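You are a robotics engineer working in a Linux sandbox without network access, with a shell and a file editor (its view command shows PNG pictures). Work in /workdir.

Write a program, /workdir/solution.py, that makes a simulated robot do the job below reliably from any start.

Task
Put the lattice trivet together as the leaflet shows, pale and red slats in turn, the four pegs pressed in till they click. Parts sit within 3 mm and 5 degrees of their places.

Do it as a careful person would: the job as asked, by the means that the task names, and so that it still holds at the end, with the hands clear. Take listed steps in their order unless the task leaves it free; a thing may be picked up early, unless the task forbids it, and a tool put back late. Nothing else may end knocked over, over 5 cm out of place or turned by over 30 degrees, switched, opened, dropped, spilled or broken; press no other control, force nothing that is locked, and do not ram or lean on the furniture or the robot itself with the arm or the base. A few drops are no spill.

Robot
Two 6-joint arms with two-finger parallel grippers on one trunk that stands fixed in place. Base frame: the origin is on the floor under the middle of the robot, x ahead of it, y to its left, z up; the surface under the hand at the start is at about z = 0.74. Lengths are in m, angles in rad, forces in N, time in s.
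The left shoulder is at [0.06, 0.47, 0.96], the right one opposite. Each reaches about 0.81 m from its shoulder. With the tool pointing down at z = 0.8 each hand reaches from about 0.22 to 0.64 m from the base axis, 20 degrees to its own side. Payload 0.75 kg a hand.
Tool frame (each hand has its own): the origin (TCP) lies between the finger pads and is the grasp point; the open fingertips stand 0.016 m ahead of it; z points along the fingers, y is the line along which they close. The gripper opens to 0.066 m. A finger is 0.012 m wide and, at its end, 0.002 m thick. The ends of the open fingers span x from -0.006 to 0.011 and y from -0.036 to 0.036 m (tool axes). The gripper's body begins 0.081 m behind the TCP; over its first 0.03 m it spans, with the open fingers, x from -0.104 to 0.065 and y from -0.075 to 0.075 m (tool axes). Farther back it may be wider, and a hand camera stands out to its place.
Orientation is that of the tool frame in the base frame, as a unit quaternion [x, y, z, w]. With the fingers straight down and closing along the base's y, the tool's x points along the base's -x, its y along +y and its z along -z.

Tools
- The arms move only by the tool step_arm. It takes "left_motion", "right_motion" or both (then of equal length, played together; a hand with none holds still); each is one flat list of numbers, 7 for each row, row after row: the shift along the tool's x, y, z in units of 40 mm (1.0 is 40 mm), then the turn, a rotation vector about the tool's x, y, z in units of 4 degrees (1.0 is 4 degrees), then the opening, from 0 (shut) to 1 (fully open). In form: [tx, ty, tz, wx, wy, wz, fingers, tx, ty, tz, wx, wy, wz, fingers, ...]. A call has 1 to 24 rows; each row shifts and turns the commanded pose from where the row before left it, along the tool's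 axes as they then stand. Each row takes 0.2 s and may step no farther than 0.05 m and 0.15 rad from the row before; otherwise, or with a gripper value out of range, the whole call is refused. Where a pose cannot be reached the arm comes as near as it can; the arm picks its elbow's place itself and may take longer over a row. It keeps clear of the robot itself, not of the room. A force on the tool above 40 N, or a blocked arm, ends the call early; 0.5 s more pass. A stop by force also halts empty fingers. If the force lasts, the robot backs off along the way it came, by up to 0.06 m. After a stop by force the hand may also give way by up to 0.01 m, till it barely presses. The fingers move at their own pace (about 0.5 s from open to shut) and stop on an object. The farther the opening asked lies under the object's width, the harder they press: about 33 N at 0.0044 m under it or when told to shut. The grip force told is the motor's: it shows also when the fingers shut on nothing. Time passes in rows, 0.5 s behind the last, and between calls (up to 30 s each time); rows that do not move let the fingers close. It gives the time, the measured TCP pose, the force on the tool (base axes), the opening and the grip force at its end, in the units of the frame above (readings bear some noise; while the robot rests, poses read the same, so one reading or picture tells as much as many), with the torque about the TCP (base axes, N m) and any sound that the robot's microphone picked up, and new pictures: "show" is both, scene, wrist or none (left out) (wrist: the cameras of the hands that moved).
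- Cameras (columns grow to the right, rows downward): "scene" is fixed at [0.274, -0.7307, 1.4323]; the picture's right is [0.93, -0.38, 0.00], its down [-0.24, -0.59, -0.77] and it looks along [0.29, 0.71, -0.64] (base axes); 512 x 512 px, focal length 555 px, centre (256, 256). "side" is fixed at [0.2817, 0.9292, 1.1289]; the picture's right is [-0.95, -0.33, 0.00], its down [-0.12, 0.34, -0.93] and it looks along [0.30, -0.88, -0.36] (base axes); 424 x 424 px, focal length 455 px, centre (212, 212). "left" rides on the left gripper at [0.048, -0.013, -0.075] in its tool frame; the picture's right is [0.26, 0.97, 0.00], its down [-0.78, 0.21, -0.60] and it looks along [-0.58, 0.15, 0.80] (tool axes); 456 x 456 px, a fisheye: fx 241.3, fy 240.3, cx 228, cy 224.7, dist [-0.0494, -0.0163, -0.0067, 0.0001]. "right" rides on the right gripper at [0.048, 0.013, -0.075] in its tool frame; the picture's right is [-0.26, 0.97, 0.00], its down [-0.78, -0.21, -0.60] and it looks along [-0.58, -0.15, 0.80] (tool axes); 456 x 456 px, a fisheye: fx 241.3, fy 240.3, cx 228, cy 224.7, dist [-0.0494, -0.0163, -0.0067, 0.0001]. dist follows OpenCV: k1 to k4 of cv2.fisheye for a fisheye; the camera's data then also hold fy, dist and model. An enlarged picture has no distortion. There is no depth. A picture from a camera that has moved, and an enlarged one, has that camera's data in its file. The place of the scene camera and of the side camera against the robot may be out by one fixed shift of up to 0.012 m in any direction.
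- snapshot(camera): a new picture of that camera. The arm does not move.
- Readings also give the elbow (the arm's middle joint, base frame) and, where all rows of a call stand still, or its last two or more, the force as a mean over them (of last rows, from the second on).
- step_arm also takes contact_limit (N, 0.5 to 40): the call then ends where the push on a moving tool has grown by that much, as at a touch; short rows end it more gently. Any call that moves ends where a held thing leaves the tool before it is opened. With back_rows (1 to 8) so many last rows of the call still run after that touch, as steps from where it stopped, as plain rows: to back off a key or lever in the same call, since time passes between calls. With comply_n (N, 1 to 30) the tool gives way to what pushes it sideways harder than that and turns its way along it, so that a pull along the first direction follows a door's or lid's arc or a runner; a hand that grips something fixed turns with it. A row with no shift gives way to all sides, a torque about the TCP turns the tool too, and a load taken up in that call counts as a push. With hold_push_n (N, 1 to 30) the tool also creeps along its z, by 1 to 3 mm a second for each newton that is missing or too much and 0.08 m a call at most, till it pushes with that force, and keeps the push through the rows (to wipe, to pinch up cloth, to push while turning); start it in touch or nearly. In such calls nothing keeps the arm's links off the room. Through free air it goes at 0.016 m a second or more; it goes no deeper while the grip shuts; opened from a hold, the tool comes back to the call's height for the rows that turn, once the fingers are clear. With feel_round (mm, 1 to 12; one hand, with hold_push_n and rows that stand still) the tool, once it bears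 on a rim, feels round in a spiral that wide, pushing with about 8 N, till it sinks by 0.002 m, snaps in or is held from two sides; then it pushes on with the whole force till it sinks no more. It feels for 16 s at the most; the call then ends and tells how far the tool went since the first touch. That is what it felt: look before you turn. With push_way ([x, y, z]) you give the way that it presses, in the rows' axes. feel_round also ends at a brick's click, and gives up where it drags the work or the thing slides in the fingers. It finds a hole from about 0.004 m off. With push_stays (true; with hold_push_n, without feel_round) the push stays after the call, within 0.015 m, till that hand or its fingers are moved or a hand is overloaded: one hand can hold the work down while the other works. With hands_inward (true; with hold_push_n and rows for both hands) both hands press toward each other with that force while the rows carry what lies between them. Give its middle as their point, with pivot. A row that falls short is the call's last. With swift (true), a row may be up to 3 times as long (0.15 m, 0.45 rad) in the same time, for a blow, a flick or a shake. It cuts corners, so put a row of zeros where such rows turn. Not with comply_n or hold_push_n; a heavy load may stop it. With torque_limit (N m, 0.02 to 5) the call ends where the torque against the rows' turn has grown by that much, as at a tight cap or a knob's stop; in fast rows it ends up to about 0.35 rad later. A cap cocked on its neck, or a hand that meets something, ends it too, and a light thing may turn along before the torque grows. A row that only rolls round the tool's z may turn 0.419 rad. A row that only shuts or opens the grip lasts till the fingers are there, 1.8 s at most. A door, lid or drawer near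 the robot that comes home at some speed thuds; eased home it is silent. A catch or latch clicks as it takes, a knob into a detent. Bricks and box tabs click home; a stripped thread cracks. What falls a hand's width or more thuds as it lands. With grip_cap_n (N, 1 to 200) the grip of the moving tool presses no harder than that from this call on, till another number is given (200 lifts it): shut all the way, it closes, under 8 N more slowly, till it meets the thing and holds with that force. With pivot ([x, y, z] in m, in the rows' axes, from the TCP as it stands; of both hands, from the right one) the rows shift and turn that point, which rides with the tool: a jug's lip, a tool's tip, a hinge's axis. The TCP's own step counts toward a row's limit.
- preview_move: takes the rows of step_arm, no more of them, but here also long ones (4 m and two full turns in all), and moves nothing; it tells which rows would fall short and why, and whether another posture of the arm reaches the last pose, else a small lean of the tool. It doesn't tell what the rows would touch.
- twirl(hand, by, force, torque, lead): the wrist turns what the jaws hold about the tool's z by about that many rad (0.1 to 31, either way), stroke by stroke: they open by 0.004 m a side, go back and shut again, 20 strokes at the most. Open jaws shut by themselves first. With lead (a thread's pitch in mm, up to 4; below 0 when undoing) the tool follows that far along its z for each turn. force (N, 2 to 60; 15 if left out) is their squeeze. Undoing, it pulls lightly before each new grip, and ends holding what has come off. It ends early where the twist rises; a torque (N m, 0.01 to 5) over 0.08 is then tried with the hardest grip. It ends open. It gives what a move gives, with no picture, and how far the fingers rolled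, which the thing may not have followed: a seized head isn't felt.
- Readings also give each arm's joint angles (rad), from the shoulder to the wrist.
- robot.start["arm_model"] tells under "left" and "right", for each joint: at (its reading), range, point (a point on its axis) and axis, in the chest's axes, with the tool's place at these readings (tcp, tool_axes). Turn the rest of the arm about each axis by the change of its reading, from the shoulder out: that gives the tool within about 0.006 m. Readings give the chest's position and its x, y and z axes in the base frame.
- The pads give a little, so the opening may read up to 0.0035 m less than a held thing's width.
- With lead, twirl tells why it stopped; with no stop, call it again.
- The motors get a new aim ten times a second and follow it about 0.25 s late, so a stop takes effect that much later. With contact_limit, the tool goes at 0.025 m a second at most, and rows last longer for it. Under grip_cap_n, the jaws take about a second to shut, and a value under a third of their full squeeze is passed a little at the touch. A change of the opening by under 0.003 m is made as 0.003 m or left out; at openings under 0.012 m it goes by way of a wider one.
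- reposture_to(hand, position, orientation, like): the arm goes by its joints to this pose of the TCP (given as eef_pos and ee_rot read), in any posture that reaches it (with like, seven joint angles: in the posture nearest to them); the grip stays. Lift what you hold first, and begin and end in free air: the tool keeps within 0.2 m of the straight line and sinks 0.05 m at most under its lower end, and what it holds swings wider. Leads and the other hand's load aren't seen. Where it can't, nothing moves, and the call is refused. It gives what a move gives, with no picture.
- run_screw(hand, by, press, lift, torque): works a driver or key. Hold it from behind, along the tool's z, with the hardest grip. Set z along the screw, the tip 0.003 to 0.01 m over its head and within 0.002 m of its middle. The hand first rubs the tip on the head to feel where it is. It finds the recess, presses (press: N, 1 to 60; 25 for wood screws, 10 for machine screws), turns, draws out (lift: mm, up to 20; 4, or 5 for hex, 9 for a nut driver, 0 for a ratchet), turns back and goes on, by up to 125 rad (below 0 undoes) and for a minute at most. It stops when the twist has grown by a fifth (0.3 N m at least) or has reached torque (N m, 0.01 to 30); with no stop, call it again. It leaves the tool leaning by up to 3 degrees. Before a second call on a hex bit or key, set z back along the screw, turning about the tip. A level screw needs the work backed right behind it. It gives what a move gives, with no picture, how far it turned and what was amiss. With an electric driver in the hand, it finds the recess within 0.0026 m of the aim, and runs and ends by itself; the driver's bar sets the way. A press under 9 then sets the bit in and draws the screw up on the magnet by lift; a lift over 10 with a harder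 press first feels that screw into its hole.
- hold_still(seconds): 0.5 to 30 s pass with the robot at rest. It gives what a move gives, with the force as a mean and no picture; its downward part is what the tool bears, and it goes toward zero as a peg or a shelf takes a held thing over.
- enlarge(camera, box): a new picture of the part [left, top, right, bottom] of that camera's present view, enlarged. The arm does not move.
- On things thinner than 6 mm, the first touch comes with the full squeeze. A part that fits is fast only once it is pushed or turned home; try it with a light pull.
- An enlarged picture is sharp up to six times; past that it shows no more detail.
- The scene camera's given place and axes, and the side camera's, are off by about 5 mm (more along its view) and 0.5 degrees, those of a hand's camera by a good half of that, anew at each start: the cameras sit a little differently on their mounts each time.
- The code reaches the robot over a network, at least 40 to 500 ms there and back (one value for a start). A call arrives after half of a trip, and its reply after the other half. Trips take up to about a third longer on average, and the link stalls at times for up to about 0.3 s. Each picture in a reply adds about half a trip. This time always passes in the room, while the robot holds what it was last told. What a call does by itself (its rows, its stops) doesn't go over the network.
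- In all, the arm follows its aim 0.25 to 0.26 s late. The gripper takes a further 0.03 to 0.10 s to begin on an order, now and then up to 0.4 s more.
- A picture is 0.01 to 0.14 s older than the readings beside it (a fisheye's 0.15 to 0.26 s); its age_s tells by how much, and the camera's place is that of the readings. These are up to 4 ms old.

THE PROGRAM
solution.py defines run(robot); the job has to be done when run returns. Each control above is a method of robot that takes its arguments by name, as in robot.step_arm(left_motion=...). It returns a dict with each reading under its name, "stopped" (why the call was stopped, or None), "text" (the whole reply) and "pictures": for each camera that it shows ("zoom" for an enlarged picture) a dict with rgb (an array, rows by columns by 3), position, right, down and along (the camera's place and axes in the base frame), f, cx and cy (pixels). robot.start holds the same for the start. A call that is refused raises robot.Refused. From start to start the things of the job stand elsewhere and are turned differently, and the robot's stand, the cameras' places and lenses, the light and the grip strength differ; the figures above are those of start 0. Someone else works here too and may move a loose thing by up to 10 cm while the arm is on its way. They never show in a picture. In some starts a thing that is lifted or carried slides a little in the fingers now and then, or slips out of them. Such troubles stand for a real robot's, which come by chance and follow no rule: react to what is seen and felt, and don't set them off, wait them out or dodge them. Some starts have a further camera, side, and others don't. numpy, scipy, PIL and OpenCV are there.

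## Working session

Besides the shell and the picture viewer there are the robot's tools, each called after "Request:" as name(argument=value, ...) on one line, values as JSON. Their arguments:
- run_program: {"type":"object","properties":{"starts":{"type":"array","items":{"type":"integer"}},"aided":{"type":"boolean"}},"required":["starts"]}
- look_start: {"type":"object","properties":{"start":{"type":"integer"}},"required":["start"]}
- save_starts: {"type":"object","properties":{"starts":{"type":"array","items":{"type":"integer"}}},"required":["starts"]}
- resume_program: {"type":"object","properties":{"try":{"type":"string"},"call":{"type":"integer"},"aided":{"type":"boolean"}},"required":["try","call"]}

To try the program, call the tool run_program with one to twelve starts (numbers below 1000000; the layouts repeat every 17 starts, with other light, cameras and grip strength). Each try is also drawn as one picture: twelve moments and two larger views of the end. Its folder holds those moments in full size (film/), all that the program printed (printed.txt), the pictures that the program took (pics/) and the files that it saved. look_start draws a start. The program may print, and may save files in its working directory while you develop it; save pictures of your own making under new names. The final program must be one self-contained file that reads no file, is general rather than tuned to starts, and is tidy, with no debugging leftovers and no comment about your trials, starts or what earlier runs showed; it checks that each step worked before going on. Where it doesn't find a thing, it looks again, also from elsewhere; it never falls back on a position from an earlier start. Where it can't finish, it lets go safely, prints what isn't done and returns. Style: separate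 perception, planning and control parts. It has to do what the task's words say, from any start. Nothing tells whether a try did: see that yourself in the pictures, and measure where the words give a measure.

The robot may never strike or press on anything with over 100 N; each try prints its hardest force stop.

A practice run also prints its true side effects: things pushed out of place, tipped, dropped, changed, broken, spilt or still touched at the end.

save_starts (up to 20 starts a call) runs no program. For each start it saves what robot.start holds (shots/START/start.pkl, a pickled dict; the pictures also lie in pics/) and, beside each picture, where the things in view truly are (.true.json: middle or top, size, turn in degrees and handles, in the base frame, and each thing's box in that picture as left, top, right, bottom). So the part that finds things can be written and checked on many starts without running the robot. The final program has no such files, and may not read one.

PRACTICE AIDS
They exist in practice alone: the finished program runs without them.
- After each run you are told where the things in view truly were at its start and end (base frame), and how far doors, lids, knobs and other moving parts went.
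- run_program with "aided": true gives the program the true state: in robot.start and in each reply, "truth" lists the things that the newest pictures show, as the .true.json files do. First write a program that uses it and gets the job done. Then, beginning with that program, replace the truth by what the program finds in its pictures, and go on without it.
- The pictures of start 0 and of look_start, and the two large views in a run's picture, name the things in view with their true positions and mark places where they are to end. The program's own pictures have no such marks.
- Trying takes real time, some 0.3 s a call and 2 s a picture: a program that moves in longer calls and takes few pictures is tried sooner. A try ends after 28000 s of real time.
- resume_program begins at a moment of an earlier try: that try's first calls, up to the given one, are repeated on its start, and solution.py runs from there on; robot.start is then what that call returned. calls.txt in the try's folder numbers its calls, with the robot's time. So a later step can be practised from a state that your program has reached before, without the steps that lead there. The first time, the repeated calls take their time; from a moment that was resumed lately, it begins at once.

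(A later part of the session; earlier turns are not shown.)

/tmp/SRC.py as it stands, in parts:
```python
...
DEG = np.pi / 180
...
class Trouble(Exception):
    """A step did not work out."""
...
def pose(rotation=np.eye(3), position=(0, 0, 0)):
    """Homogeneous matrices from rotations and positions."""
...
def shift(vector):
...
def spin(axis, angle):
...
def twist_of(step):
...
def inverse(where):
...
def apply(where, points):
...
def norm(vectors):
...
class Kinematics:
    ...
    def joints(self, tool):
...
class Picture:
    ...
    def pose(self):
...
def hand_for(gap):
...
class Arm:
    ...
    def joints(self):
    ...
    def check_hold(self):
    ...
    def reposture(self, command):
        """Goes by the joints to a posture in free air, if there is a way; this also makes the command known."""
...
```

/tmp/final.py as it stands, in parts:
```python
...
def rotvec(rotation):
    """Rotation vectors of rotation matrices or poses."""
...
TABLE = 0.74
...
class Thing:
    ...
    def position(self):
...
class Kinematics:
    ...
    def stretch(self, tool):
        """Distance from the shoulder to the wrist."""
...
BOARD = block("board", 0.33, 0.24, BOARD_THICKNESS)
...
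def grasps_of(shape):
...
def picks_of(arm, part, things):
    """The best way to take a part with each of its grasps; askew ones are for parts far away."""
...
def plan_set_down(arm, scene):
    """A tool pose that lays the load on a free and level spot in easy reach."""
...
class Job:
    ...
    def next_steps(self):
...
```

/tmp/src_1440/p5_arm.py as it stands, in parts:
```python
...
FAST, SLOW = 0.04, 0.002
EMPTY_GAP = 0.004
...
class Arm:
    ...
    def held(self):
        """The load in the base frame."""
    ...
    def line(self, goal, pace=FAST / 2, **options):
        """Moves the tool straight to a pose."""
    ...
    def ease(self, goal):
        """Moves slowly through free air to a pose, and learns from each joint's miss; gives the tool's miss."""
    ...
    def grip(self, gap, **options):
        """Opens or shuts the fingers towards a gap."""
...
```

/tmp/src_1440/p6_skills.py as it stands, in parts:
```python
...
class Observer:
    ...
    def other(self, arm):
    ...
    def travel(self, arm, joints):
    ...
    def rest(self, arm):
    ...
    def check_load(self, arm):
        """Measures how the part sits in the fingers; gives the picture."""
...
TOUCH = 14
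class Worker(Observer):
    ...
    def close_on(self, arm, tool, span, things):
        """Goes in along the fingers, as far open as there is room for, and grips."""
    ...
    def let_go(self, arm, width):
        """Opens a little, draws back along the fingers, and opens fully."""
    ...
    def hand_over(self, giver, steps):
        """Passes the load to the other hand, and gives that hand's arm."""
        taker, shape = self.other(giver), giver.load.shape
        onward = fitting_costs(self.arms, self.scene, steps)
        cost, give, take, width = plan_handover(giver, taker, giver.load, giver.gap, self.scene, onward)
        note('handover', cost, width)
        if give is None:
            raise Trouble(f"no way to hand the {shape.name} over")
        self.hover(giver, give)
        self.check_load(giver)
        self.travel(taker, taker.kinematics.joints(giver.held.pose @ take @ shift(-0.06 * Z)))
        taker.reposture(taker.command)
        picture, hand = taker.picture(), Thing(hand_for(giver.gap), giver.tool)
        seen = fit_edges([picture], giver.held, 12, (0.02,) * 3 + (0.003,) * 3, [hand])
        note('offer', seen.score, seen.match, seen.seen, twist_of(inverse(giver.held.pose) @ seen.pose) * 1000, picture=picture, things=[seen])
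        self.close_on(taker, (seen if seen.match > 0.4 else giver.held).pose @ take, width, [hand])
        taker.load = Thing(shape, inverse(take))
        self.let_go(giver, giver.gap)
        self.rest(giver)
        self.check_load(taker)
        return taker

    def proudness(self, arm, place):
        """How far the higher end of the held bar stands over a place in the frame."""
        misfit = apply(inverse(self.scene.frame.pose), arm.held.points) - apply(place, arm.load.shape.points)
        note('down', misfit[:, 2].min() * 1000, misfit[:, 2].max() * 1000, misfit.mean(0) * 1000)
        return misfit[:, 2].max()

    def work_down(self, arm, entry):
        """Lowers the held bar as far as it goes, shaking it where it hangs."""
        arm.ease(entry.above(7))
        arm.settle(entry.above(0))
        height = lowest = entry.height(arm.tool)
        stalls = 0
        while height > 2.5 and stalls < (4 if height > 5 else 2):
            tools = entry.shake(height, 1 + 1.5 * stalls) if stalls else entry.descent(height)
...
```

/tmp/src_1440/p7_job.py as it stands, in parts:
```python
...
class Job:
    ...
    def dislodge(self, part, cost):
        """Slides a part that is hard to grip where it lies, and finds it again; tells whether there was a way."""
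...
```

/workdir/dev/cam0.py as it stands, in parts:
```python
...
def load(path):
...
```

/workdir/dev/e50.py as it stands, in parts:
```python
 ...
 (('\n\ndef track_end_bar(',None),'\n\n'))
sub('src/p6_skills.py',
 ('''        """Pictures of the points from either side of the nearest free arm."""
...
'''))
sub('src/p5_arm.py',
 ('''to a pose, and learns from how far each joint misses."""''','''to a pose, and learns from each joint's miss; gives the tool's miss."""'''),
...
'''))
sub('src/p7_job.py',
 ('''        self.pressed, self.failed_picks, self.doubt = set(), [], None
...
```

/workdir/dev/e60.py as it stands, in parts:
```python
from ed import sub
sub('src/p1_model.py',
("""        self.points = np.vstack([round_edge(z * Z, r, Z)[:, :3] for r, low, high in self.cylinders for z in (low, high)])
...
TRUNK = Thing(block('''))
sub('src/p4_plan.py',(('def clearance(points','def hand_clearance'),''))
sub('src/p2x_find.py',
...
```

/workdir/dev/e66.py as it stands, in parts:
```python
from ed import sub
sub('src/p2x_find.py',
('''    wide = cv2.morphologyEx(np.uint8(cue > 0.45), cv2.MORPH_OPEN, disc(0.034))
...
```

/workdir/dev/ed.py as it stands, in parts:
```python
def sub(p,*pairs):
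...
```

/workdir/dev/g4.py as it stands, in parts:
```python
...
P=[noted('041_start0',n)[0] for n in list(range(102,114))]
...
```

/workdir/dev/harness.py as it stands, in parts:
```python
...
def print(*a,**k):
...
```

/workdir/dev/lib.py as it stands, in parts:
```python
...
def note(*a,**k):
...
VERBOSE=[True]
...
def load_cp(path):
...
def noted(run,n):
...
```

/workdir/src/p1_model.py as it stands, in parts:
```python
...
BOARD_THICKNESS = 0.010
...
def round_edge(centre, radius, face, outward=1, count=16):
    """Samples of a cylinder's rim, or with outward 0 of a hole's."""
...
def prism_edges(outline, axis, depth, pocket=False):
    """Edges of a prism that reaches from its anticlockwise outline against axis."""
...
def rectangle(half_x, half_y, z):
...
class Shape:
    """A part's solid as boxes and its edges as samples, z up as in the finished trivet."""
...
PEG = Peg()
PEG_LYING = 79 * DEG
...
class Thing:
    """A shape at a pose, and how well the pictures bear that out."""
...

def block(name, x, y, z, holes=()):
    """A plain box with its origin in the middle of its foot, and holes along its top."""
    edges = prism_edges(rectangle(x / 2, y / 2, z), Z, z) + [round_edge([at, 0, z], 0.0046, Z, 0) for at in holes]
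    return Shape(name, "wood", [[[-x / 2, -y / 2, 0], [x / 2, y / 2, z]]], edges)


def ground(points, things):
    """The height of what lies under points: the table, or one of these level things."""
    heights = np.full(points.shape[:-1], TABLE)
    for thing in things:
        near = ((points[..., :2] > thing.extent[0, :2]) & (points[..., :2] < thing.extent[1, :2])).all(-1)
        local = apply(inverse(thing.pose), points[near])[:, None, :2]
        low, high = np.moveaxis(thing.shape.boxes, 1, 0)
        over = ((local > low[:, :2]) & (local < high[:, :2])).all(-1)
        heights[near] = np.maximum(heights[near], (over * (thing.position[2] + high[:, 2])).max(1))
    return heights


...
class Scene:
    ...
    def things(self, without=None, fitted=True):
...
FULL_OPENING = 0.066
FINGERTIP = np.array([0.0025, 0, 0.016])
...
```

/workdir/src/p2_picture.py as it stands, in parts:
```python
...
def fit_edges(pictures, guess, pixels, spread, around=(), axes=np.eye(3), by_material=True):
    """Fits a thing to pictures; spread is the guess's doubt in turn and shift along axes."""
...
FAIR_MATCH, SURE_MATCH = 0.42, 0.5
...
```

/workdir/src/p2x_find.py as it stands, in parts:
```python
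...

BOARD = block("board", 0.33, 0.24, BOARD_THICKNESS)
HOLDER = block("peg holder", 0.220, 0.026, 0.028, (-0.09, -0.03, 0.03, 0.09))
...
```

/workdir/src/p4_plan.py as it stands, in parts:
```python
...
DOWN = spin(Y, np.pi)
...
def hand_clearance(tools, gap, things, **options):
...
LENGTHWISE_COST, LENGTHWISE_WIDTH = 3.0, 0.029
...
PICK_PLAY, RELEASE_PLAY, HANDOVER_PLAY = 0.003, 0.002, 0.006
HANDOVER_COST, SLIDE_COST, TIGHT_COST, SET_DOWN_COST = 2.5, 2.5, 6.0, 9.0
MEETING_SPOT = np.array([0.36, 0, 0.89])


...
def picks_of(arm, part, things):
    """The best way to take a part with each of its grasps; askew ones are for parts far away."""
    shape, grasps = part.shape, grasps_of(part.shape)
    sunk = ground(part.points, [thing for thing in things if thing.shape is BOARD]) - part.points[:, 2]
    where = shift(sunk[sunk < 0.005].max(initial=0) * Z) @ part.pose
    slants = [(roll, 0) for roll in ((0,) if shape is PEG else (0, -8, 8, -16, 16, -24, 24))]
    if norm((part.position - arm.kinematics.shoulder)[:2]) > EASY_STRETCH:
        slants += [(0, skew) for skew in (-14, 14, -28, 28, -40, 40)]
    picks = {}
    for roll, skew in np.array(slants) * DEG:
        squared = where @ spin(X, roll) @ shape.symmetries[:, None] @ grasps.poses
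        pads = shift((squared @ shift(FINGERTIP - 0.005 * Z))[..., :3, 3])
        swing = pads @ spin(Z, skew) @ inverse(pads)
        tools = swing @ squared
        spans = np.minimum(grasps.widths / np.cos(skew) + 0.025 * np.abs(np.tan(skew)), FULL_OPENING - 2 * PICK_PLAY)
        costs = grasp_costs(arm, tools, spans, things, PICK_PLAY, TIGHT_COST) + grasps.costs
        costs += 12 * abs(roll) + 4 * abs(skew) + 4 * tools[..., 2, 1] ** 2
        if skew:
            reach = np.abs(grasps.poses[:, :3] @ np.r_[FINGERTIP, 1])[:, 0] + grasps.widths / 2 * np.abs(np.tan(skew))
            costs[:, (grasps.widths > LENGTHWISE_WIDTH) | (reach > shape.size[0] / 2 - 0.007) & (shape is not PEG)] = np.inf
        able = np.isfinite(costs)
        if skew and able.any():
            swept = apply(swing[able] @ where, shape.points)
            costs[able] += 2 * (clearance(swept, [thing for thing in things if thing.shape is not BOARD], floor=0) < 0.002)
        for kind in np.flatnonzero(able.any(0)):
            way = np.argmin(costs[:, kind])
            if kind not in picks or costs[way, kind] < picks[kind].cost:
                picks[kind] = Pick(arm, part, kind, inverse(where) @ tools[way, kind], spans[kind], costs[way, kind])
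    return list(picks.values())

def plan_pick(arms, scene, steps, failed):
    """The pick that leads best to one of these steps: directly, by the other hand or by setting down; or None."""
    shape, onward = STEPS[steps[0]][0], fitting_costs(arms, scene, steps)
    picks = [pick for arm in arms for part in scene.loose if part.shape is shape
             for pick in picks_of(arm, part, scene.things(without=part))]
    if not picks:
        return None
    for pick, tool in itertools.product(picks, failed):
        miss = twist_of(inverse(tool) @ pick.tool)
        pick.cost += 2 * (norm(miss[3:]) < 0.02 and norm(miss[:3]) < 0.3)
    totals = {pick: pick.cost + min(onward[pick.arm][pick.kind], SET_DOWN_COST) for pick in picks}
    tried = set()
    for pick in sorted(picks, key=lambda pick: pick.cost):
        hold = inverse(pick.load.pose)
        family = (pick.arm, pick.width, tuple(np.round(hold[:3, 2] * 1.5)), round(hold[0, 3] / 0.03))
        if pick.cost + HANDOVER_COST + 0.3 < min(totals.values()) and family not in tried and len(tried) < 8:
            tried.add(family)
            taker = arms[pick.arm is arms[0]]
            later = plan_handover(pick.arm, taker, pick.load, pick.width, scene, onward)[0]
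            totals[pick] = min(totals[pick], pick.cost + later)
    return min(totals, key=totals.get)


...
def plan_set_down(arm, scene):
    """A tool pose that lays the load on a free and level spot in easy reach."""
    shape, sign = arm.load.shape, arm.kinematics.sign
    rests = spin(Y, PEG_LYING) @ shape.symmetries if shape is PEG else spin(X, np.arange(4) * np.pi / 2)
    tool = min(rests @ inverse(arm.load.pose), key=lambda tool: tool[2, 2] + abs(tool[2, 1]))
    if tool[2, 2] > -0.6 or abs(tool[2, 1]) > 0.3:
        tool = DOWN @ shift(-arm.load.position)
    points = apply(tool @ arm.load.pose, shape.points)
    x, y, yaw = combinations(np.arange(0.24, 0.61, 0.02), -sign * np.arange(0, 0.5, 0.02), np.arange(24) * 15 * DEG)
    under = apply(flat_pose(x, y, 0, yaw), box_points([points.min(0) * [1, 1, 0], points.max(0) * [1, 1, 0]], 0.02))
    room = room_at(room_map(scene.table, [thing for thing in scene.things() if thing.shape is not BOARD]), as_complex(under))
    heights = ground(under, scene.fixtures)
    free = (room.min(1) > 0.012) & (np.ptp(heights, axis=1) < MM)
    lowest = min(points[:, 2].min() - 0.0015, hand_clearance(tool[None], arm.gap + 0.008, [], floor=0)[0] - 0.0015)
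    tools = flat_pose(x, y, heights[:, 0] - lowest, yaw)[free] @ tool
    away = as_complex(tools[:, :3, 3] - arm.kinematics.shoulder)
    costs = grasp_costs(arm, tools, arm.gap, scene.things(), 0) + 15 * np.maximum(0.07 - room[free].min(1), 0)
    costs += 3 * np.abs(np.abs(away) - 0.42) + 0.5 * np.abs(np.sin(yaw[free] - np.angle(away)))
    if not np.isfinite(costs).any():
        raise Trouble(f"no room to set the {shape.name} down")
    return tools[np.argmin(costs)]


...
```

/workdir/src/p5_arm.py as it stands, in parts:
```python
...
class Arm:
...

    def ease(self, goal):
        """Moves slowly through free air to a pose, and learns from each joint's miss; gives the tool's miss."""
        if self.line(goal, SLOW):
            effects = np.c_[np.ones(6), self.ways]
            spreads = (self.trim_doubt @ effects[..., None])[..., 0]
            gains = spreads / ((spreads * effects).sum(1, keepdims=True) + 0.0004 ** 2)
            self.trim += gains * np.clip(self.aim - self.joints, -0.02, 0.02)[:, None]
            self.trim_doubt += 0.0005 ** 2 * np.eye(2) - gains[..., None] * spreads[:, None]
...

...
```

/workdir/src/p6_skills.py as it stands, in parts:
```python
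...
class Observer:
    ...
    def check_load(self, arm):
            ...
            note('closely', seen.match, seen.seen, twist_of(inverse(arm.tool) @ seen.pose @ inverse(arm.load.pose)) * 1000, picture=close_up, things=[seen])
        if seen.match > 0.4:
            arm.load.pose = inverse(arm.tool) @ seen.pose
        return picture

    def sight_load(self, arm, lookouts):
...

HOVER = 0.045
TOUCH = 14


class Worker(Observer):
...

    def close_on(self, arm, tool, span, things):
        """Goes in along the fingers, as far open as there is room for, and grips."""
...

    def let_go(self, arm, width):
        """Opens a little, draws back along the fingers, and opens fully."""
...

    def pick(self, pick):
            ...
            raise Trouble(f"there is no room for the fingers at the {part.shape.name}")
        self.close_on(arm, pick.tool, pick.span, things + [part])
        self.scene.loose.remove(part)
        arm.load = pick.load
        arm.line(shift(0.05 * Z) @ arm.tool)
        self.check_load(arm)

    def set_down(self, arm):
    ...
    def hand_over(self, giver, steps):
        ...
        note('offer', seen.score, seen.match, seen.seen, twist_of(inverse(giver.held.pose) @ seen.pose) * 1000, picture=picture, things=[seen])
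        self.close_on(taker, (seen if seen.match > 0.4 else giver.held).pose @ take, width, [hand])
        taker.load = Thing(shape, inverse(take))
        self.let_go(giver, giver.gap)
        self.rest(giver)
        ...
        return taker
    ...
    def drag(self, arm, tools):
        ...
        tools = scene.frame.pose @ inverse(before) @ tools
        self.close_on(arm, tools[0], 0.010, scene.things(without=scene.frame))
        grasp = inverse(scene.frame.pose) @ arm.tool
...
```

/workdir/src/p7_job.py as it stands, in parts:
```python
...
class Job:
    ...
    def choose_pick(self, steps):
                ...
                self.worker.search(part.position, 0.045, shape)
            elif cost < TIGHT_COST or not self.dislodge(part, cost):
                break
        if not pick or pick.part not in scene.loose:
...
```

```bash
cd /workdir/dev && cat > e1.py <<'EOF'
from ed import sub
sub('src/p1_model.py',
 (('def block(', 'def ground('), '''def block(name, x, y, z, holes=(), rounding=0.0):
    """A plain box with its origin in the middle of its foot, holes along its top, and rounded upright edges."""
    edges = prism_edges(rectangle(x / 2, y / 2, z), Z, z) + [round_edge([at, 0, z], 0.0046, Z, 0) for at in holes]
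    halves = np.unique([x / 2, y / 2] - rounding * np.array([[0, 0.8], [0.25, 0.25], [0.8, 0]]), axis=0)
    return Shape(name, "wood", [[[-a, -b, 0], [a, b, z]] for a, b in halves], edges)


'''))
sub('src/p2x_find.py', ('BOARD = block("board", 0.33, 0.24, BOARD_THICKNESS)', 'BOARD = block("board", 0.33, 0.24, BOARD_THICKNESS, rounding=0.012)'))
sub('src/p4_plan.py',
 ('''        slants += [(0, skew) for skew in (-14, 14, -28, 28, -40, 40)]
''', '''        slants += [(0, way * skew) for skew in (14, 28, 40, 54, 68)[:5 if shape is PEG else 3] for way in (-1, 1)]
'''),
 ('''        if skew:
            reach = np.abs(grasps.poses[:, :3] @ np.r_[FINGERTIP, 1])[:, 0] + grasps.widths / 2 * np.abs(np.tan(skew))
            costs[:, (grasps.widths > LENGTHWISE_WIDTH) | (reach > shape.size[0] / 2 - 0.007) & (shape is not PEG)] = np.inf
''', '''        if abs(skew) > (30 * DEG if shape is PEG else 0):
            reach = np.abs(grasps.poses[:, :3] @ np.r_[FINGERTIP, 1])[:, 0] + grasps.widths / 2 * np.abs(np.tan(skew))
            costs[:, (grasps.widths > LENGTHWISE_WIDTH) | (reach > shape.size[0] / 2 - 0.007) & (shape is not PEG)] = np.inf
'''),
 ('''    totals = {pick: pick.cost + min(onward[pick.arm][pick.kind], SET_DOWN_COST) for pick in picks}
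''', '''    totals = {pick: pick.cost + min(onward[pick.arm][pick.kind] - STANDING_BONUS * stands(pick.part), SET_DOWN_COST)
              for pick in picks}
'''),
 ('HANDOVER_COST, SLIDE_COST, TIGHT_COST, SET_DOWN_COST = 2.5, 2.5, 6.0, 9.0\n',
  'HANDOVER_COST, SLIDE_COST, TIGHT_COST, SET_DOWN_COST = 2.5, 2.5, 6.0, 9.0\nSTANDING_BONUS = 2.0\n'),
 ('def plan_pick(arms, scene, steps, failed):', '''def stands(part):
    """Whether a part is an upright peg; that can be gripped in few ways, and is best used while many holes are free."""
    return part.shape is PEG and part.pose[2, 2] > 0.9


def plan_pick(arms, scene, steps, failed):'''),
 (('    rests = spin(Y, PEG_LYING) @ shape.symmetries if shape is PEG', '    points = apply(tool @ arm.load.pose, shape.points)'),
  '''    rests = [spin(X, np.arange(4) * np.pi / 2)]
    if shape is PEG:
        rests = [spin(Y, tilt) @ shape.symmetries for tilt in (PEG_LYING, 65 * DEG, 50 * DEG)]
    tools = [min(rest @ inverse(arm.load.pose), key=lambda tool: tool[2, 2] + abs(tool[2, 1])) for rest in rests]
    tool = next((tool for tool in tools if tool[2, 2] < -0.6 and abs(tool[2, 1]) < 0.3), DOWN @ shift(-arm.load.position))
'''))
sub('src/p6_skills.py',
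 (('    def close_on(', '    def let_go('), '''    def close_on(self, arm, tool, width, span, things):
        """Goes in along the fingers, as far over a span open as there is room for, and grips something of a width."""
        plays = np.array([PICK_PLAY, 0.004, 0.005, 0.007, 0.009])
        room = [hand_clearance(tool, span + 2 * play, things, enough=0.002, floor=-np.inf) for play in plays]
        arm.opening = min((span + 2 * plays[room > room[0] - 0.0003].max()) / FULL_OPENING, 1)
        arm.line(tool @ shift(-0.030 * Z))
        if any(arm.ease(tool @ shift(-0.018 * Z)) < 0.008 for _ in range(2)):
            if arm.line(tool, SLOW, contact_limit=TOUCH) and norm((arm.tool - tool)[:3, 3]) > 0.003:
                arm.ease(tool, contact_limit=TOUCH)
        note('close_on', twist_of(inverse(tool) @ arm.tool) * 1000, self.link.reply['stopped'])
        if norm((arm.tool - tool)[:3, 3]) < 0.006:
            arm.grip(0)
            note('gap', arm.gap)
            if max(EMPTY_GAP, width - 0.006) < arm.gap < span + 0.005:
                return
        self.let_go(arm, span)
        raise Trouble("the fingers missed their hold")

'''),
 ('''        self.close_on(arm, pick.tool, pick.span, things + [part])
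        self.scene.loose.remove(part)
        arm.load = pick.load
        arm.line(shift(0.05 * Z) @ arm.tool)
        self.check_load(arm)
''', '''        self.close_on(arm, pick.tool, pick.width, pick.span, things + [part])
        self.scene.loose.remove(part)
        arm.load = pick.load
        arm.line(shift(0.05 * Z) @ arm.tool)
        self.check_load(arm)
        if part.shape is PEG and (arm.gap > pick.width + ASKEW or arm.load.match < 0.4):
            raise Trouble("the peg sits askew in the fingers")
'''),
 ('''        if seen.match > 0.4:
            arm.load.pose = inverse(arm.tool) @ seen.pose
        return picture
''', '''        arm.load.match = seen.match
        if seen.match > (0.5 if seen.shape is PEG else 0.4):
            arm.load.pose = inverse(arm.tool) @ seen.pose
        return picture
'''),
 ('HOVER = 0.045\n', 'HOVER = 0.045\nASKEW = 0.0007\n'),
 ('''        self.close_on(taker, (seen if seen.match > 0.4 else giver.held).pose @ take, width, [hand])
        taker.load = Thing(shape, inverse(take))
''', '''        where = seen.pose if seen.match > (0.55 if shape is PEG else 0.4) else giver.held.pose
        self.close_on(taker, where @ take, width, width, [hand])
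        if shape is PEG and taker.gap > width + ASKEW:
            self.let_go(taker, taker.gap)
            raise Trouble("the other hand gets no good hold of the peg")
        taker.load = Thing(shape, inverse(take))
'''),
 ('self.close_on(arm, tools[0], 0.010, scene.things(without=scene.frame))', 'self.close_on(arm, tools[0], 0.010, 0.010, scene.things(without=scene.frame))'))
sub('src/p5_arm.py',
 ('    def ease(self, goal):', '    def ease(self, goal, **options):'),
 ('        if self.line(goal, SLOW):\n', '        if self.line(goal, SLOW, **options):\n'))
sub('src/p7_job.py',
 ('''            elif cost < TIGHT_COST or not self.dislodge(part, cost):
''', '''            elif cost < (np.inf if shape is PEG else TIGHT_COST) or stands(part) or not self.dislodge(part, cost):
'''))
EOF
python3 e1.py; cd ..; grep -n "def footprints" -A14 src/p2x_find.py; sed -n 1,40p dev/lib.py; grep -n "TROUBLE" -B6 -A8 runs/044_start30/notes.txt | grep -v "   ease" | cut -c1-170 | sed -n 1,60p
```

```text
27:def footprints(things, margin=0.0):
28-    """The cells of the map that things cover, or come this near to."""
29-    mask = np.zeros(MAP_SHAPE, np.uint8)
30-    for thing in things:
31-        cells = (thing.points[:, 1::-1] - MAP_CORNER[::-1]) / MAP_CELL
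32-        cv2.fillConvexPoly(mask, cv2.convexHull(np.round(cells).astype(np.int32)), 1)
33-    return cv2.dilate(mask, disc(2 * margin)) > 0
34-
35-
36-def best_views(pictures, points, count=3):
37-    """The pictures that show points most fully and from nearest by."""
38-    merits = [picture.shows(points).mean() ** 2 / norm(picture.pose[:3, 3] - points.mean(0)) ** 2 for picture in pictures]
39-    return [pictures[i] for i in np.argsort(merits)[::-1][:count] if merits[i] > 0.2 * max(merits)]
40-
41-
import sys,pickle,glob,time; sys.path.insert(0,'/workdir')
import build
def note(*a,**k):
    if VERBOSE[0]: print(*a)
VERBOSE=[True]
open('/tmp/SRC.py','w').write(build.source()); exec(compile(build.source(),'/tmp/SRC.py','exec'))
from PIL import Image
np.set_printoptions(precision=2,suppress=True,linewidth=200)
def mont(ims,nc,out='pics/m.png',scale=1):
    ims=[np.dstack([i]*3) if i.ndim==2 else i for i in ims]
    h=max(i.shape[0] for i in ims); w=max(i.shape[1] for i in ims)
    W=np.zeros((h*((len(ims)+nc-1)//nc),w*nc,3),np.uint8)
    for k,i in enumerate(ims): W[k//nc*h:k//nc*h+i.shape[0],k%nc*w:k%nc*w+i.shape[1]]=np.clip(i,0,255)
    if scale!=1: W=cv2.resize(W,None,fx=scale,fy=scale,interpolation=cv2.INTER_AREA if scale<1 else cv2.INTER_CUBIC)
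    Image.fromarray(W).save('/workdir/'+out)
S10=[0,2,3,4,6,7,9,13,15,16]
def d10(s): return pickle.load(open(f'/workdir/runs/010_start{s}/log.pkl','rb'))
class FakeRobot: pass
def fake_arms(s):
    R=FakeRobot(); R.start=pickle.load(open(f'/workdir/shots/{s}/start.pkl','rb'))
    return {k:Arm(Link(R),k) for k in('left','right')}
def pic_of(arms,d,cal=True):
    a=arms[d['side']]; a.link.reply=d['r']; return Picture(a,d['pic'],cal)
def draw(p,things,scale=1,around=(),im=None):
    im=cv2.resize(p.rgb if im is None else im,None,fx=scale,fy=scale,interpolation=cv2.INTER_CUBIC).copy()
    for t in things:
        e=EdgeSamples(p,t.shape,t.pose,around)
        for (u,v),pol in zip(e.pixels*scale,e.polarity): im[max(0,int(v-.5)):int(v+1.5),max(0,int(u-.5)):int(u+1.5)]=(0,0,255) if pol else (0,200,0)
    return im
def align(where,ref):
    return where@spin(Z,np.pi) if where[:3,0]@ref[:3,0]<0 else where
def cal10(s,D=None,verbose=False,only=None):
    D=D or d10(s); arms=fake_arms(s); F=pickle.load(open('/workdir/dev/frames10.pkl','rb'))[s]; S=[]; ref=None
    for k,a in arms.items(): a.mount=locate_camera(a,[pic_of(arms,d,False) for d in D['log'] if d['side']==k][:9])
    for k,side,q,T,info,sc,seen in F:
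        if only and not only(k,side): continue
        p=pic_of(arms,D['log'][k],False); w=p.pose@T
        if norm(w[:2,3]-[.5,0])>.2: continue
        if ref is None: ref=w
        if w[:3,0]@ref[:3,0]<0:
445-#687 [n150] load 0.571 0.566 [ -0.3 816.1  -1.8   0.3  -0.1  12. ] 0.018
446-#688 [n151] closely 0.422 0.576 [ -0.2 804.4  -2.4   0.   -0.4  12.2]
447-#692 [n152] offer 0.235 0.446 0.356 [ 8.8 11.1 -0.1  9.6 -4.  -1.1]
448-#694     reply ['stopped in row 10 (left hand): the held thing left the tool; the commanded pose is now the measured one']
449-#695     reply ['stopped in row 16 (right hand): touch (hand on the other arm)']
450-#695  close_on [ 16.2   9.7   7.5   5.2   5.3 -12.4] stopped in row 16 (right hand): the force on the tool changed by as much as was asked (hand on the other arm); th
451:#698  TROUBLE the fingers missed their hold 
452-#699     reply ['stopped in row 4 (right hand): the force on the tool passed its limit at 40 N (the readings are from after the stop) (hand on the other arm); the com
453:#699  TROUBLE the right arm was stopped on its way: stopped in row 4 (right hand): the force on the tool passed its limit at 40 N (the readings are from after the sto
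454-#700     reply ['stopped in row 6 (right hand): the force on the tool passed its limit at 40 N (the readings are from after the stop) (hand on the other arm); the com
455:#700  TROUBLE the right arm was stopped on its way: stopped in row 6 (right hand): the force on the tool passed its limit at 40 N (the readings are from after the sto
456-#710 [n153] search [374.1 -28.  760. ] 0.050 []
457-#710 [n154] search [374.1 -28.  760. ] 0.050 []
458-#710  boards []
459-#717 [n155] search [374.1 -28.  760. ] 0.140 []
460-#717 [n156] search [374.1 -28.  760. ] 0.140 []
461-#756 [n168] survey
462-#756 [n169] locate (array([396.8,  -4.9, 766.1]), np.float64(-44.34870893357133), np.float64(0.7362023476124768))
463-#756  found [('peg', 541, 425, 751, 70, 0.67), ('peg', 341, 40, 768, 174, 0.37)]
--
516-#845  align 0.736 0.707 [-1.6 -6.4  1.2 -0.9  0.8  0. ]
517-#845 [n189] seat 9 0.697 0.604 [43.4 -5.4  6.3 -0.1 -0.6 -0.8]
518-#845 [n190] seat 9 0.697 0.604 [43.4 -5.4  6.3 -0.1 -0.6 -0.8]
519-#845  == checkpoint [12] clock 2096 cpu 197
520-#853 [n191] search [438.4 403.3 760. ] 0.045 []
521-#853 [n192] search [438.4 403.3 760. ] 0.045 []
522:#853  TROUBLE no peg is in sight 
523-#853  drags 0.000 0 False
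524-#853  == checkpoint [12] clock 2118 cpu 201
525-#891 [n204] survey
526-#891 [n205] locate (array([395.4,  -5.6, 765.2]), np.float64(-44.16783264245763), np.float64(0.6615145750047847))
527-#891  found []
528-#898 [n206] search [334.   34.5 760. ] 0.045 [('peg', array([337.,  32., 756.]), 115, 0.53, 0.54)]
529-#898 [n207] search [334.   34.5 760. ] 0.045 [('peg', array([337.,  32., 756.]), 115, 0.53, 0.54)]
530:#898  TROUBLE the peg can't be gripped where it lies 
531-#898  drags 0.000 0 False
532-#898  == checkpoint [12] clock 2211 cpu 224
533-#904 [n208] search [336.5  31.8 760. ] 0.045 [('peg', array([337.,  31., 755.]), 114, 0.51, 0.54)]
534-#904 [n209] search [336.5  31.8 760. ] 0.045 [('peg', array([337.,  31., 755.]), 114, 0.51, 0.54)]
535:#904  TROUBLE the peg can't be gripped where it lies 
536-#943 [n221] survey
537-#943 [n222] locate (array([395. ,  -4.6, 764.8]), np.float64(-44.19934077747529), np.float64(0.7389344007986149))
538-#943  found [('peg', 325, 16, 750, 119, 0.28)]
539-#943  drags 0.000 0 False
540-#943  == checkpoint [12] clock 2309 cpu 249
541-#950 [n223] search [325.3  16.2 760. ] 0.045 []
542-#950 [n224] search [325.3  16.2 760. ] 0.045 []
543:#950  TROUBLE no peg is in sight 
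544-#950  drags 0.000 0 False
545-#950  == checkpoint [12] clock 2342 cpu 255
546-#989 [n236] survey
547-#989 [n237] locate (array([396.2,  -5.5, 766.8]), np.float64(-44.381784178436504), np.float64(0.7339476171112628))
548-#989  found []
549-#995 [n238] search [541.8 -62.  760. ] 0.045 []
550-#995 [n239] search [541.8 -62.  760. ] 0.045 []
551-#1002 [n240] search [326.3  19.6 760. ] 0.045 []
552-#1002 [n241] search [326.3  19.6 760. ] 0.045 []
553:#1002  TROUBLE no peg is in sight 
554-#1002  drags 0.000 0 False
555-#1002  == checkpoint [12] clock 2461 cpu 278
```

```bash
cd /workdir/dev && cat > e2.py <<'EOF'
from ed import sub
sub('src/p6_skills.py',
 (('        self.travel(taker, taker.kinematics.joints(giver.held.pose @ take @ shift(-0.06 * Z)))', '    def proudness('),
 '''        self.travel(taker, taker.kinematics.joints(giver.held.pose @ take @ shift(-0.06 * Z)))
        taker.reposture(taker.command)
        try:
            self.take_from(giver, take, width)
        except Trouble:
            self.let_go(taker, taker.gap)
            raise
        self.let_go(giver, giver.gap)
        self.rest(giver)
        self.check_load(taker)
        return taker

    def take_from(self, giver, take, width):
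        """The other hand looks at the load that is held out to it, and grips it too."""
        taker, offer, hand = self.other(giver), giver.held, Thing(hand_for(giver.gap), giver.tool)
        picture = taker.picture()
        giver.check_hold()
        seen = fit_edges([picture], offer, 12, (0.02,) * 3 + (0.003,) * 3, [hand])
        note('offer', seen.score, seen.match, seen.seen, twist_of(inverse(offer.pose) @ seen.pose) * 1000, picture=picture, things=[seen])
        self.close_on(taker, (seen if is_plain(seen) else offer).pose @ take, width, width, [hand])
        if offer.shape is PEG and taker.gap > width + ASKEW:
            raise Trouble("the other hand gets no good hold of the peg")
        taker.load = Thing(offer.shape, inverse(take))

'''),
 ('        if seen.match > (0.5 if seen.shape is PEG else 0.4):\n', '        if is_plain(seen):\n'))
EOF
python3 e2.py; cd ..; grep -n "^def \|^class \|^[A-Z_, ]* = " src/p2_picture.py src/p2x_find.py | cut -c1-150; grep -n "def is_seated" -B2 -A12 src/*.py
```

```text
src/p2_picture.py:5:def camera_pose(data):
src/p2_picture.py:10:class Lens:
src/p2_picture.py:47:def sample(image, pixels, interpolation=cv2.INTER_LINEAR):
src/p2_picture.py:56:CUES = {
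src/p2_picture.py:66:def cue_of(colours, material):
src/p2_picture.py:70:class Picture:
src/p2_picture.py:119:class EdgeSamples:
src/p2_picture.py:193:def agreement(edges, poses):
src/p2_picture.py:201:def likely_poses(picture, guess, poses, count, around=()):
src/p2_picture.py:213:def best_pose(pictures, guess, poses, around=()):
src/p2_picture.py:223:def widths_from(pixels):
src/p2_picture.py:228:def fit_edges(pictures, guess, pixels, spread, around=(), axes=np.eye(3), by_material=True):
src/p2_picture.py:268:FAIR_MATCH, SURE_MATCH = 0.42, 0.5
src/p2_picture.py:269:LEVEL_SPREAD = (1e-4, 1e-4, 0.02, 0.004, 0.004, 1e-5)
src/p2_picture.py:270:MAP_CORNER, MAP_CELL, MAP_SHAPE = np.array([0.10, -0.70]), 0.002, (400, 700)
src/p2_picture.py:273:def map_points(heights):
src/p2_picture.py:281:def from_above(pictures, heights):
src/p2_picture.py:297:def stencil(rectangles, border, yaw, reach):
src/p2_picture.py:307:def peaks(scores, least, count, apart):
src/p2_picture.py:313:def find_outline(cue, holds, outlines, border, yaws, least, count, apart):
src/p2_picture.py:334:def find_frame(picture, heading, steps):
src/p2_picture.py:358:def plainness(pictures, part, around):
src/p2_picture.py:376:def fit_resting(picture, guess, around):
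src/p2_picture.py:386:def fit_seated(pictures, shape, place, around):
src/p2_picture.py:398:def is_seated(part, place):
src/p2_picture.py:404:HELD_SPREAD = (0.015, 0.1, 0.015, 0.004, 0.0005, 0.003)
src/p2_picture.py:407:def fit_held(pictures, guess, around=()):
src/p2_picture.py:418:def fit_held_closely(close_up, guesses):
src/p2_picture.py:425:def find_hole(picture, guess, around):
src/p2_picture.py:440:def find_peg_over_hole(close_ups, peg, hole, hand):
src/p2_picture.py:463:def track_trivet(picture, where, steps, around=()):
src/p2x_find.py:5:BOARD = block("board", 0.33, 0.24, BOARD_THICKNESS, rounding=0.012)
src/p2x_find.py:6:HOLDER = block("peg holder", 0.220, 0.026, 0.028, (-0.09, -0.03, 0.03, 0.09))
src/p2x_find.py:7:HOLDER_OFFSET = 0.098
src/p2x_find.py:8:LEAFLET = Shape("leaflet", "grey", [[[0, -0.23, 0], [0.12, 0.23, 0.30]]])
src/p2x_find.py:9:LEAFLET_LEAN = 27 * DEG
src/p2x_find.py:10:CLOTH_LAYERS = ((0.008, 0.03), (0.03, 0.06), (0.055, 0.09))
src/p2x_find.py:13:def disc(diameter):
src/p2x_find.py:17:def blobs(mask, narrowest):
src/p2x_find.py:23:def square(middle, half):
src/p2x_find.py:27:def footprints(things, margin=0.0):
src/p2x_find.py:36:def best_views(pictures, points, count=3):
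src/p2x_find.py:42:def find_table(colours, holds):
src/p2x_find.py:49:def find_cloths(colours, holds):
src/p2x_find.py:68:def find_leaflet(colours, holds, boards):
src/p2x_find.py:78:def find_boards(pictures):
src/p2x_find.py:91:def find_holder(pictures, boards):
src/p2x_find.py:103:def find_fixtures(pictures):
src/p2x_find.py:113:def board_match(pictures, board):
src/p2x_find.py:119:def follow_boards(pictures, scene):
src/p2x_find.py:136:TINTS = {RUNNER: [(-0.2, -0.4, -3), (0.27, 0.3, -0.25)], END_BAR: [(-0.3, -0.5, -1), (0.25, 0.0, 0.7)],
src/p2x_find.py:139:PEG_HEIGHTS = TABLE + np.arange(9, 60, 5) * MM
src/p2x_find.py:140:PEG_WAYS = np.vstack([spin(Z, np.arange(count) * 2 * np.pi / count) @ spin(Y, tilt * DEG) for tilt, count in
src/p2x_find.py:144:def colours_at(picture, points):
src/p2x_find.py:148:def table_colour(pictures, frame):
src/p2x_find.py:156:def colour_match(pictures, part):
src/p2x_find.py:165:def laid_down(shape, where, face, supports):
src/p2x_find.py:178:def fit_loose(pictures, guess, around, tilt=0.03, yaw=0.06):
src/p2x_find.py:186:def rest_match(peg, things):
src/p2x_find.py:197:def brass_along_shaft(picture, peg, around):
src/p2x_find.py:207:def peg_at(pictures, spot, around):
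src/p2x_find.py:224:def brass_patches(pictures, height):
src/p2x_find.py:237:def find_pegs(pictures, cue, holds, around, count):
src/p2x_find.py:252:def find_bars(shape, supports, pictures, cue, holds, around, count):
src/p2x_find.py:278:def merit(part):
src/p2x_find.py:282:def credit(part, scene):
src/p2x_find.py:289:def overlaps(part, other):
src/p2x_find.py:296:def distinct(parts, others=()):
src/p2x_find.py:305:def is_sure(part, close):
src/p2x_find.py:310:def find_parts(pictures, scene, shapes, region=True):
src/p2_picture.py-396-
src/p2_picture.py-397-
src/p2_picture.py:398:def is_seated(part, place):
src/p2_picture.py-399-    """Whether a part is seen to lie in a place; an end bar may lie a little aside, as its pegs draw it in."""
src/p2_picture.py-400-    leeway = np.array([0.008, 0.008, 0.0045]) if part.shape is END_BAR else 0.0045
src/p2_picture.py-401-    return part.match > FAIR_MATCH and norm((part.points - apply(place, part.shape.points)) / leeway).max() < 1
src/p2_picture.py-402-
src/p2_picture.py-403-
src/p2_picture.py-404-HELD_SPREAD = (0.015, 0.1, 0.015, 0.004, 0.0005, 0.003)
src/p2_picture.py-405-
src/p2_picture.py-406-
src/p2_picture.py-407-def fit_held(pictures, guess, around=()):
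src/p2_picture.py-408-    """Fits a thing that lies flat between the pads of the first picture's hand, and may have slid."""
src/p2_picture.py-409-    tool, grid = pictures[0].arm.tool, np.arange(-5, 6) * 0.0016
src/p2_picture.py-410-    x, z, pitch = combinations(grid, grid[1:-1], np.arange(-14, 15) * (0.06 if guess.shape is PEG else 0.016))
```

```bash
cd /workdir/dev && cat > e3.py <<'EOF'
from ed import sub
sub('src/p2_picture.py', ('def find_hole(picture, guess, around):', '''def is_made_out(held):
    """Whether the fit of a held part is good enough to go by."""
    return held.match > (SURE_MATCH if held.shape is PEG else 0.4)


def find_hole(picture, guess, around):'''))
sub('src/p6_skills.py', ('is_plain(', 'is_made_out('))
EOF
python3 e3.py
cat > t67.py <<'EOF'
from lib import *
VERBOSE[0]=False
job=load_cp('044_start24/cp_965.pkl'); sc=job.scene; arm=job.arms[0]
print([ (f.shape is BOARD, len(f.shape.boxes)) for f in sc.fixtures[:3]])
p=[p for p in sc.loose if p.position[0]>.7][0]; p.pose=noted('044_start24',205)[1][0].pose
t=time.time(); pk=picks_of(arm,p,sc.things(without=p)); print(time.time()-t)
for k in sorted(pk,key=lambda k:k.cost)[:6]:
    sq=(p.pose@PEG.symmetries@grasps_of(PEG).poses[k.kind])
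    print(round(k.cost,1),k.width,round(k.span,3),'lean',round(np.arccos(-k.tool[2,2])/DEG),'skew',round(norm(rotvec(inverse(sq)@k.tool)).min()/DEG),round(arm.kinematics.stretch(k.tool),3))
t=time.time(); k=plan_pick(job.arms,sc,job.next_steps(),[]); print(k.cost,k.width,k.part.position,time.time()-t)
# set-down of variously held pegs
g=grasps_of(PEG)
for i in list(range(0,len(g.poses),23)):
    arm.load=Thing(PEG,inverse(g.poses[i])); job.worker.link.reply['left_finger_gap']=float(g.widths[i]-0.001)
    T=plan_set_down(arm,sc); P=T@arm.load.pose
    print(i,g.widths[i],'grip angle',round(np.arccos(-g.poses[i][2,2])/DEG),'tool lean',round(np.arccos(-T[2,2].clip(-1,1))/DEG),'peg tilt',round(np.arccos(P[2,2].clip(-1,1))/DEG),'low',round((apply(P,PEG.points)[:,2].min()-TABLE)*1000,1))
EOF
python3 t67.py; cd ..; python3 final.py /tmp/final.py; python3 dev/names.py /tmp/final.py; python3 build.py dev/harness.py; cat dev/harness.py | head -70
```

```text
[(True, 3), (True, 3), (False, 1)]
0.12694573402404785
7.6 0.037 0.055 lean 35 skew 28 0.586
10.5 0.018 0.034 lean 37 skew 28 0.577
12.5 0.018 0.06 lean 35 skew 53 0.582
10.486520789076623 0.018 [0.74 0.3  0.75] 0.2664675712585449
0 0.018 grip angle 180 tool lean 0 peg tilt 180 low 1.5
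23 0.008 grip angle 162 tool lean 0 peg tilt 162 low 1.5
46 0.018 grip angle 138 tool lean 0 peg tilt 138 low 1.5
69 0.008 grip angle 114 tool lean 35 peg tilt 79 low 2.6
92 0.018 grip angle 90 tool lean 11 peg tilt 79 low 1.5
115 0.008 grip angle 66 tool lean 13 peg tilt 79 low 1.5
138 0.018 grip angle 30 tool lean 49 peg tilt 79 low 20.4
161 0.018 grip angle 12 tool lean 53 peg tilt 65 low 1.5
184 0.008 grip angle 60 tool lean 19 peg tilt 79 low 11.5
207 0.018 grip angle 84 tool lean 5 peg tilt 79 low 1.5
230 0.008 grip angle 102 tool lean 23 peg tilt 79 low 4.0
253 0.018 grip angle 126 tool lean 47 peg tilt 79 low 7.7
276 0.008 grip angle 150 tool lean 0 peg tilt 150 low 1.5
299 0.018 grip angle 174 tool lean 0 peg tilt 174 low 1.5
322 0.037 grip angle 84 tool lean 10 peg tilt 79 low 1.5
/tmp/final.py 2918 lines; longest 128
unused globals {'run'}
unused methods []
import pickle,sys,time,os,traceback,io
np.set_printoptions(precision=1,suppress=True,linewidth=250)
TEXTS=open('texts.txt','a'); NOTES=open('notes.txt','a'); COUNT=[0]; SHOTS=[0]; CLOCK=[0]
def draw(p,things,scale=1,around=()):
    im=cv2.resize(p.rgb,None,fx=scale,fy=scale,interpolation=cv2.INTER_CUBIC).copy()
    for t in things:
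        e=EdgeSamples(p,t.shape,t.pose,around)
        for (u,v),pol in zip(e.pixels*scale,e.polarity): im[max(0,int(v-.5)):int(v+1.5),max(0,int(u-.5)):int(u+1.5)]=(0,160,255) if pol else (0,255,0)
    return im
def pack(p): return dict(side=p.arm.side,joints=p.joints,data=dict(p.data,rgb=cv2.imencode('.png',p.rgb)[1]),kin=p.arm.kinematics.__dict__,mount=p.arm.mount,gap=p.arm.gap,colour=p.arm.table_colour)
def note(*a,picture=None,things=(),pictures=()):
    tag=''
    for p in ([picture] if picture is not None else pictures):
        SHOTS[0]+=1; tag=f'[n{SHOTS[0]:03d}]'
        pickle.dump(dict(pack(p),things=[(t.shape.name,t.pose) for t in things],fitted=sorted(JOB[0].scene.fitted)),open(f'n{SHOTS[0]:03d}.pkl','wb'))
    print(f'#{COUNT[0]}',tag,*[f'{x:.3f}' if isinstance(x,float) else x for x in a],file=NOTES,flush=True)
_call=Link.call
def _counted(self,control,**kw):
    try: r=_call(self,control,**kw)
    finally: COUNT[0]+=1
    CLOCK[0]=r['clock']
    extra=[l for l in r['text'].split('\n') if not l.startswith(('left','right','chest','clock','taken')) and 'stops so far' not in l and 'times; it has an f' not in l and l.strip()]
    if extra: note('   reply',[l.replace('; the commanded pose now lies on the row\'s line, as far along as the tool got','').replace('the force on the tool changed by as much as was asked','touch') for l in extra])
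    if not COUNT[0]%50: print(list(r),r['text'],file=TEXTS,flush=True)
    return r
Link.call=_counted
SHAPES={s.name:s for s in (FRAME,RUNNER,PALE_SLAT,RED_SLAT,END_BAR,PEG,BOARD,HOLDER,LEAFLET)}
JOB=[None]
class Saver(pickle.Pickler):
    def persistent_id(s,o):
        if isinstance(o,Shape) and SHAPES.get(o.name) is o: return ('shape',o.name)
        if isinstance(o,Link): return ('link',)
        if isinstance(o,type) and globals().get(o.__name__) is o and o.__module__ in(__name__,'<run_path>'): return ('class',o.__name__)
    def reducer_override(s,o):
        if type(o).__name__ in('Job','Worker','Scene','Arm','Thing','Kinematics','Lens','Sighting','Shape'): return object.__new__,(type(o),),o.__dict__
        return NotImplemented
LIMIT={'troubles':12,'clock':3800,'same':5}; TROUBLES=[0]; LAST=[]
class Abort(Exception): pass
_print=print
def print(*a,**k):
    if not k and str(a[0]).startswith('Trying again'):
        TROUBLES[0]+=1
        LAST.append(a[0])
        if TROUBLES[0]>LIMIT['troubles'] or (len(LAST)>=LIMIT['same'] and len(set(LAST[-LIMIT['same']:]))==1) or CLOCK[0]>LIMIT['clock']: _print(*a); raise Abort('troubles')
    _print(*a,**k)
_run0=run
def run(robot):
    try: _run0(robot)
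    except Abort as e: _print('ABORT',e)
    _print(f'clock {CLOCK[0]:.0f} calls {COUNT[0]} cpu {time.process_time():.0f}')
def checkpoint(job,name):
    if CLOCK[0]>LIMIT['clock']: raise Abort('clock')
    with open(f'cp_{COUNT[0]}.pkl','wb') as f: Saver(f).dump((job,COUNT[0],SHOTS[0],{k:v for k,v in job.worker.link.reply.items() if k!='pictures'}))
    note('== checkpoint',name,f'clock {CLOCK[0]:.0f} cpu {time.process_time():.0f}')
def restore(robot,path):
    link=Link(robot)
    class Loader(pickle.Unpickler):
        def persistent_load(s,k): return SHAPES[k[1]] if k[0]=='shape' else link if k[0]=='link' else globals()[k[1]]
    job,COUNT[0],SHOTS[0],reply=Loader(open(path,'rb')).load(); link.reply={**reply,**link.reply}; JOB[0]=job; return job
_init=Job.__init__
def _remember(self,robot): _init(self,robot); JOB[0]=self
Job.__init__=_remember
def resume_from(path):
    def init(self,robot):
        _init(self,robot) if 'left' in robot.start.get('pictures',{}) and 'right' in robot.start['pictures'] else None
        self.__dict__.update(restore(robot,'/workdir/runs/'+path).__dict__); JOB[0]=self
        for a in self.arms: a.reset_trim(); a.aim=a.joints
    Job.__init__=init; Job.get_ready=lambda self:None
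```

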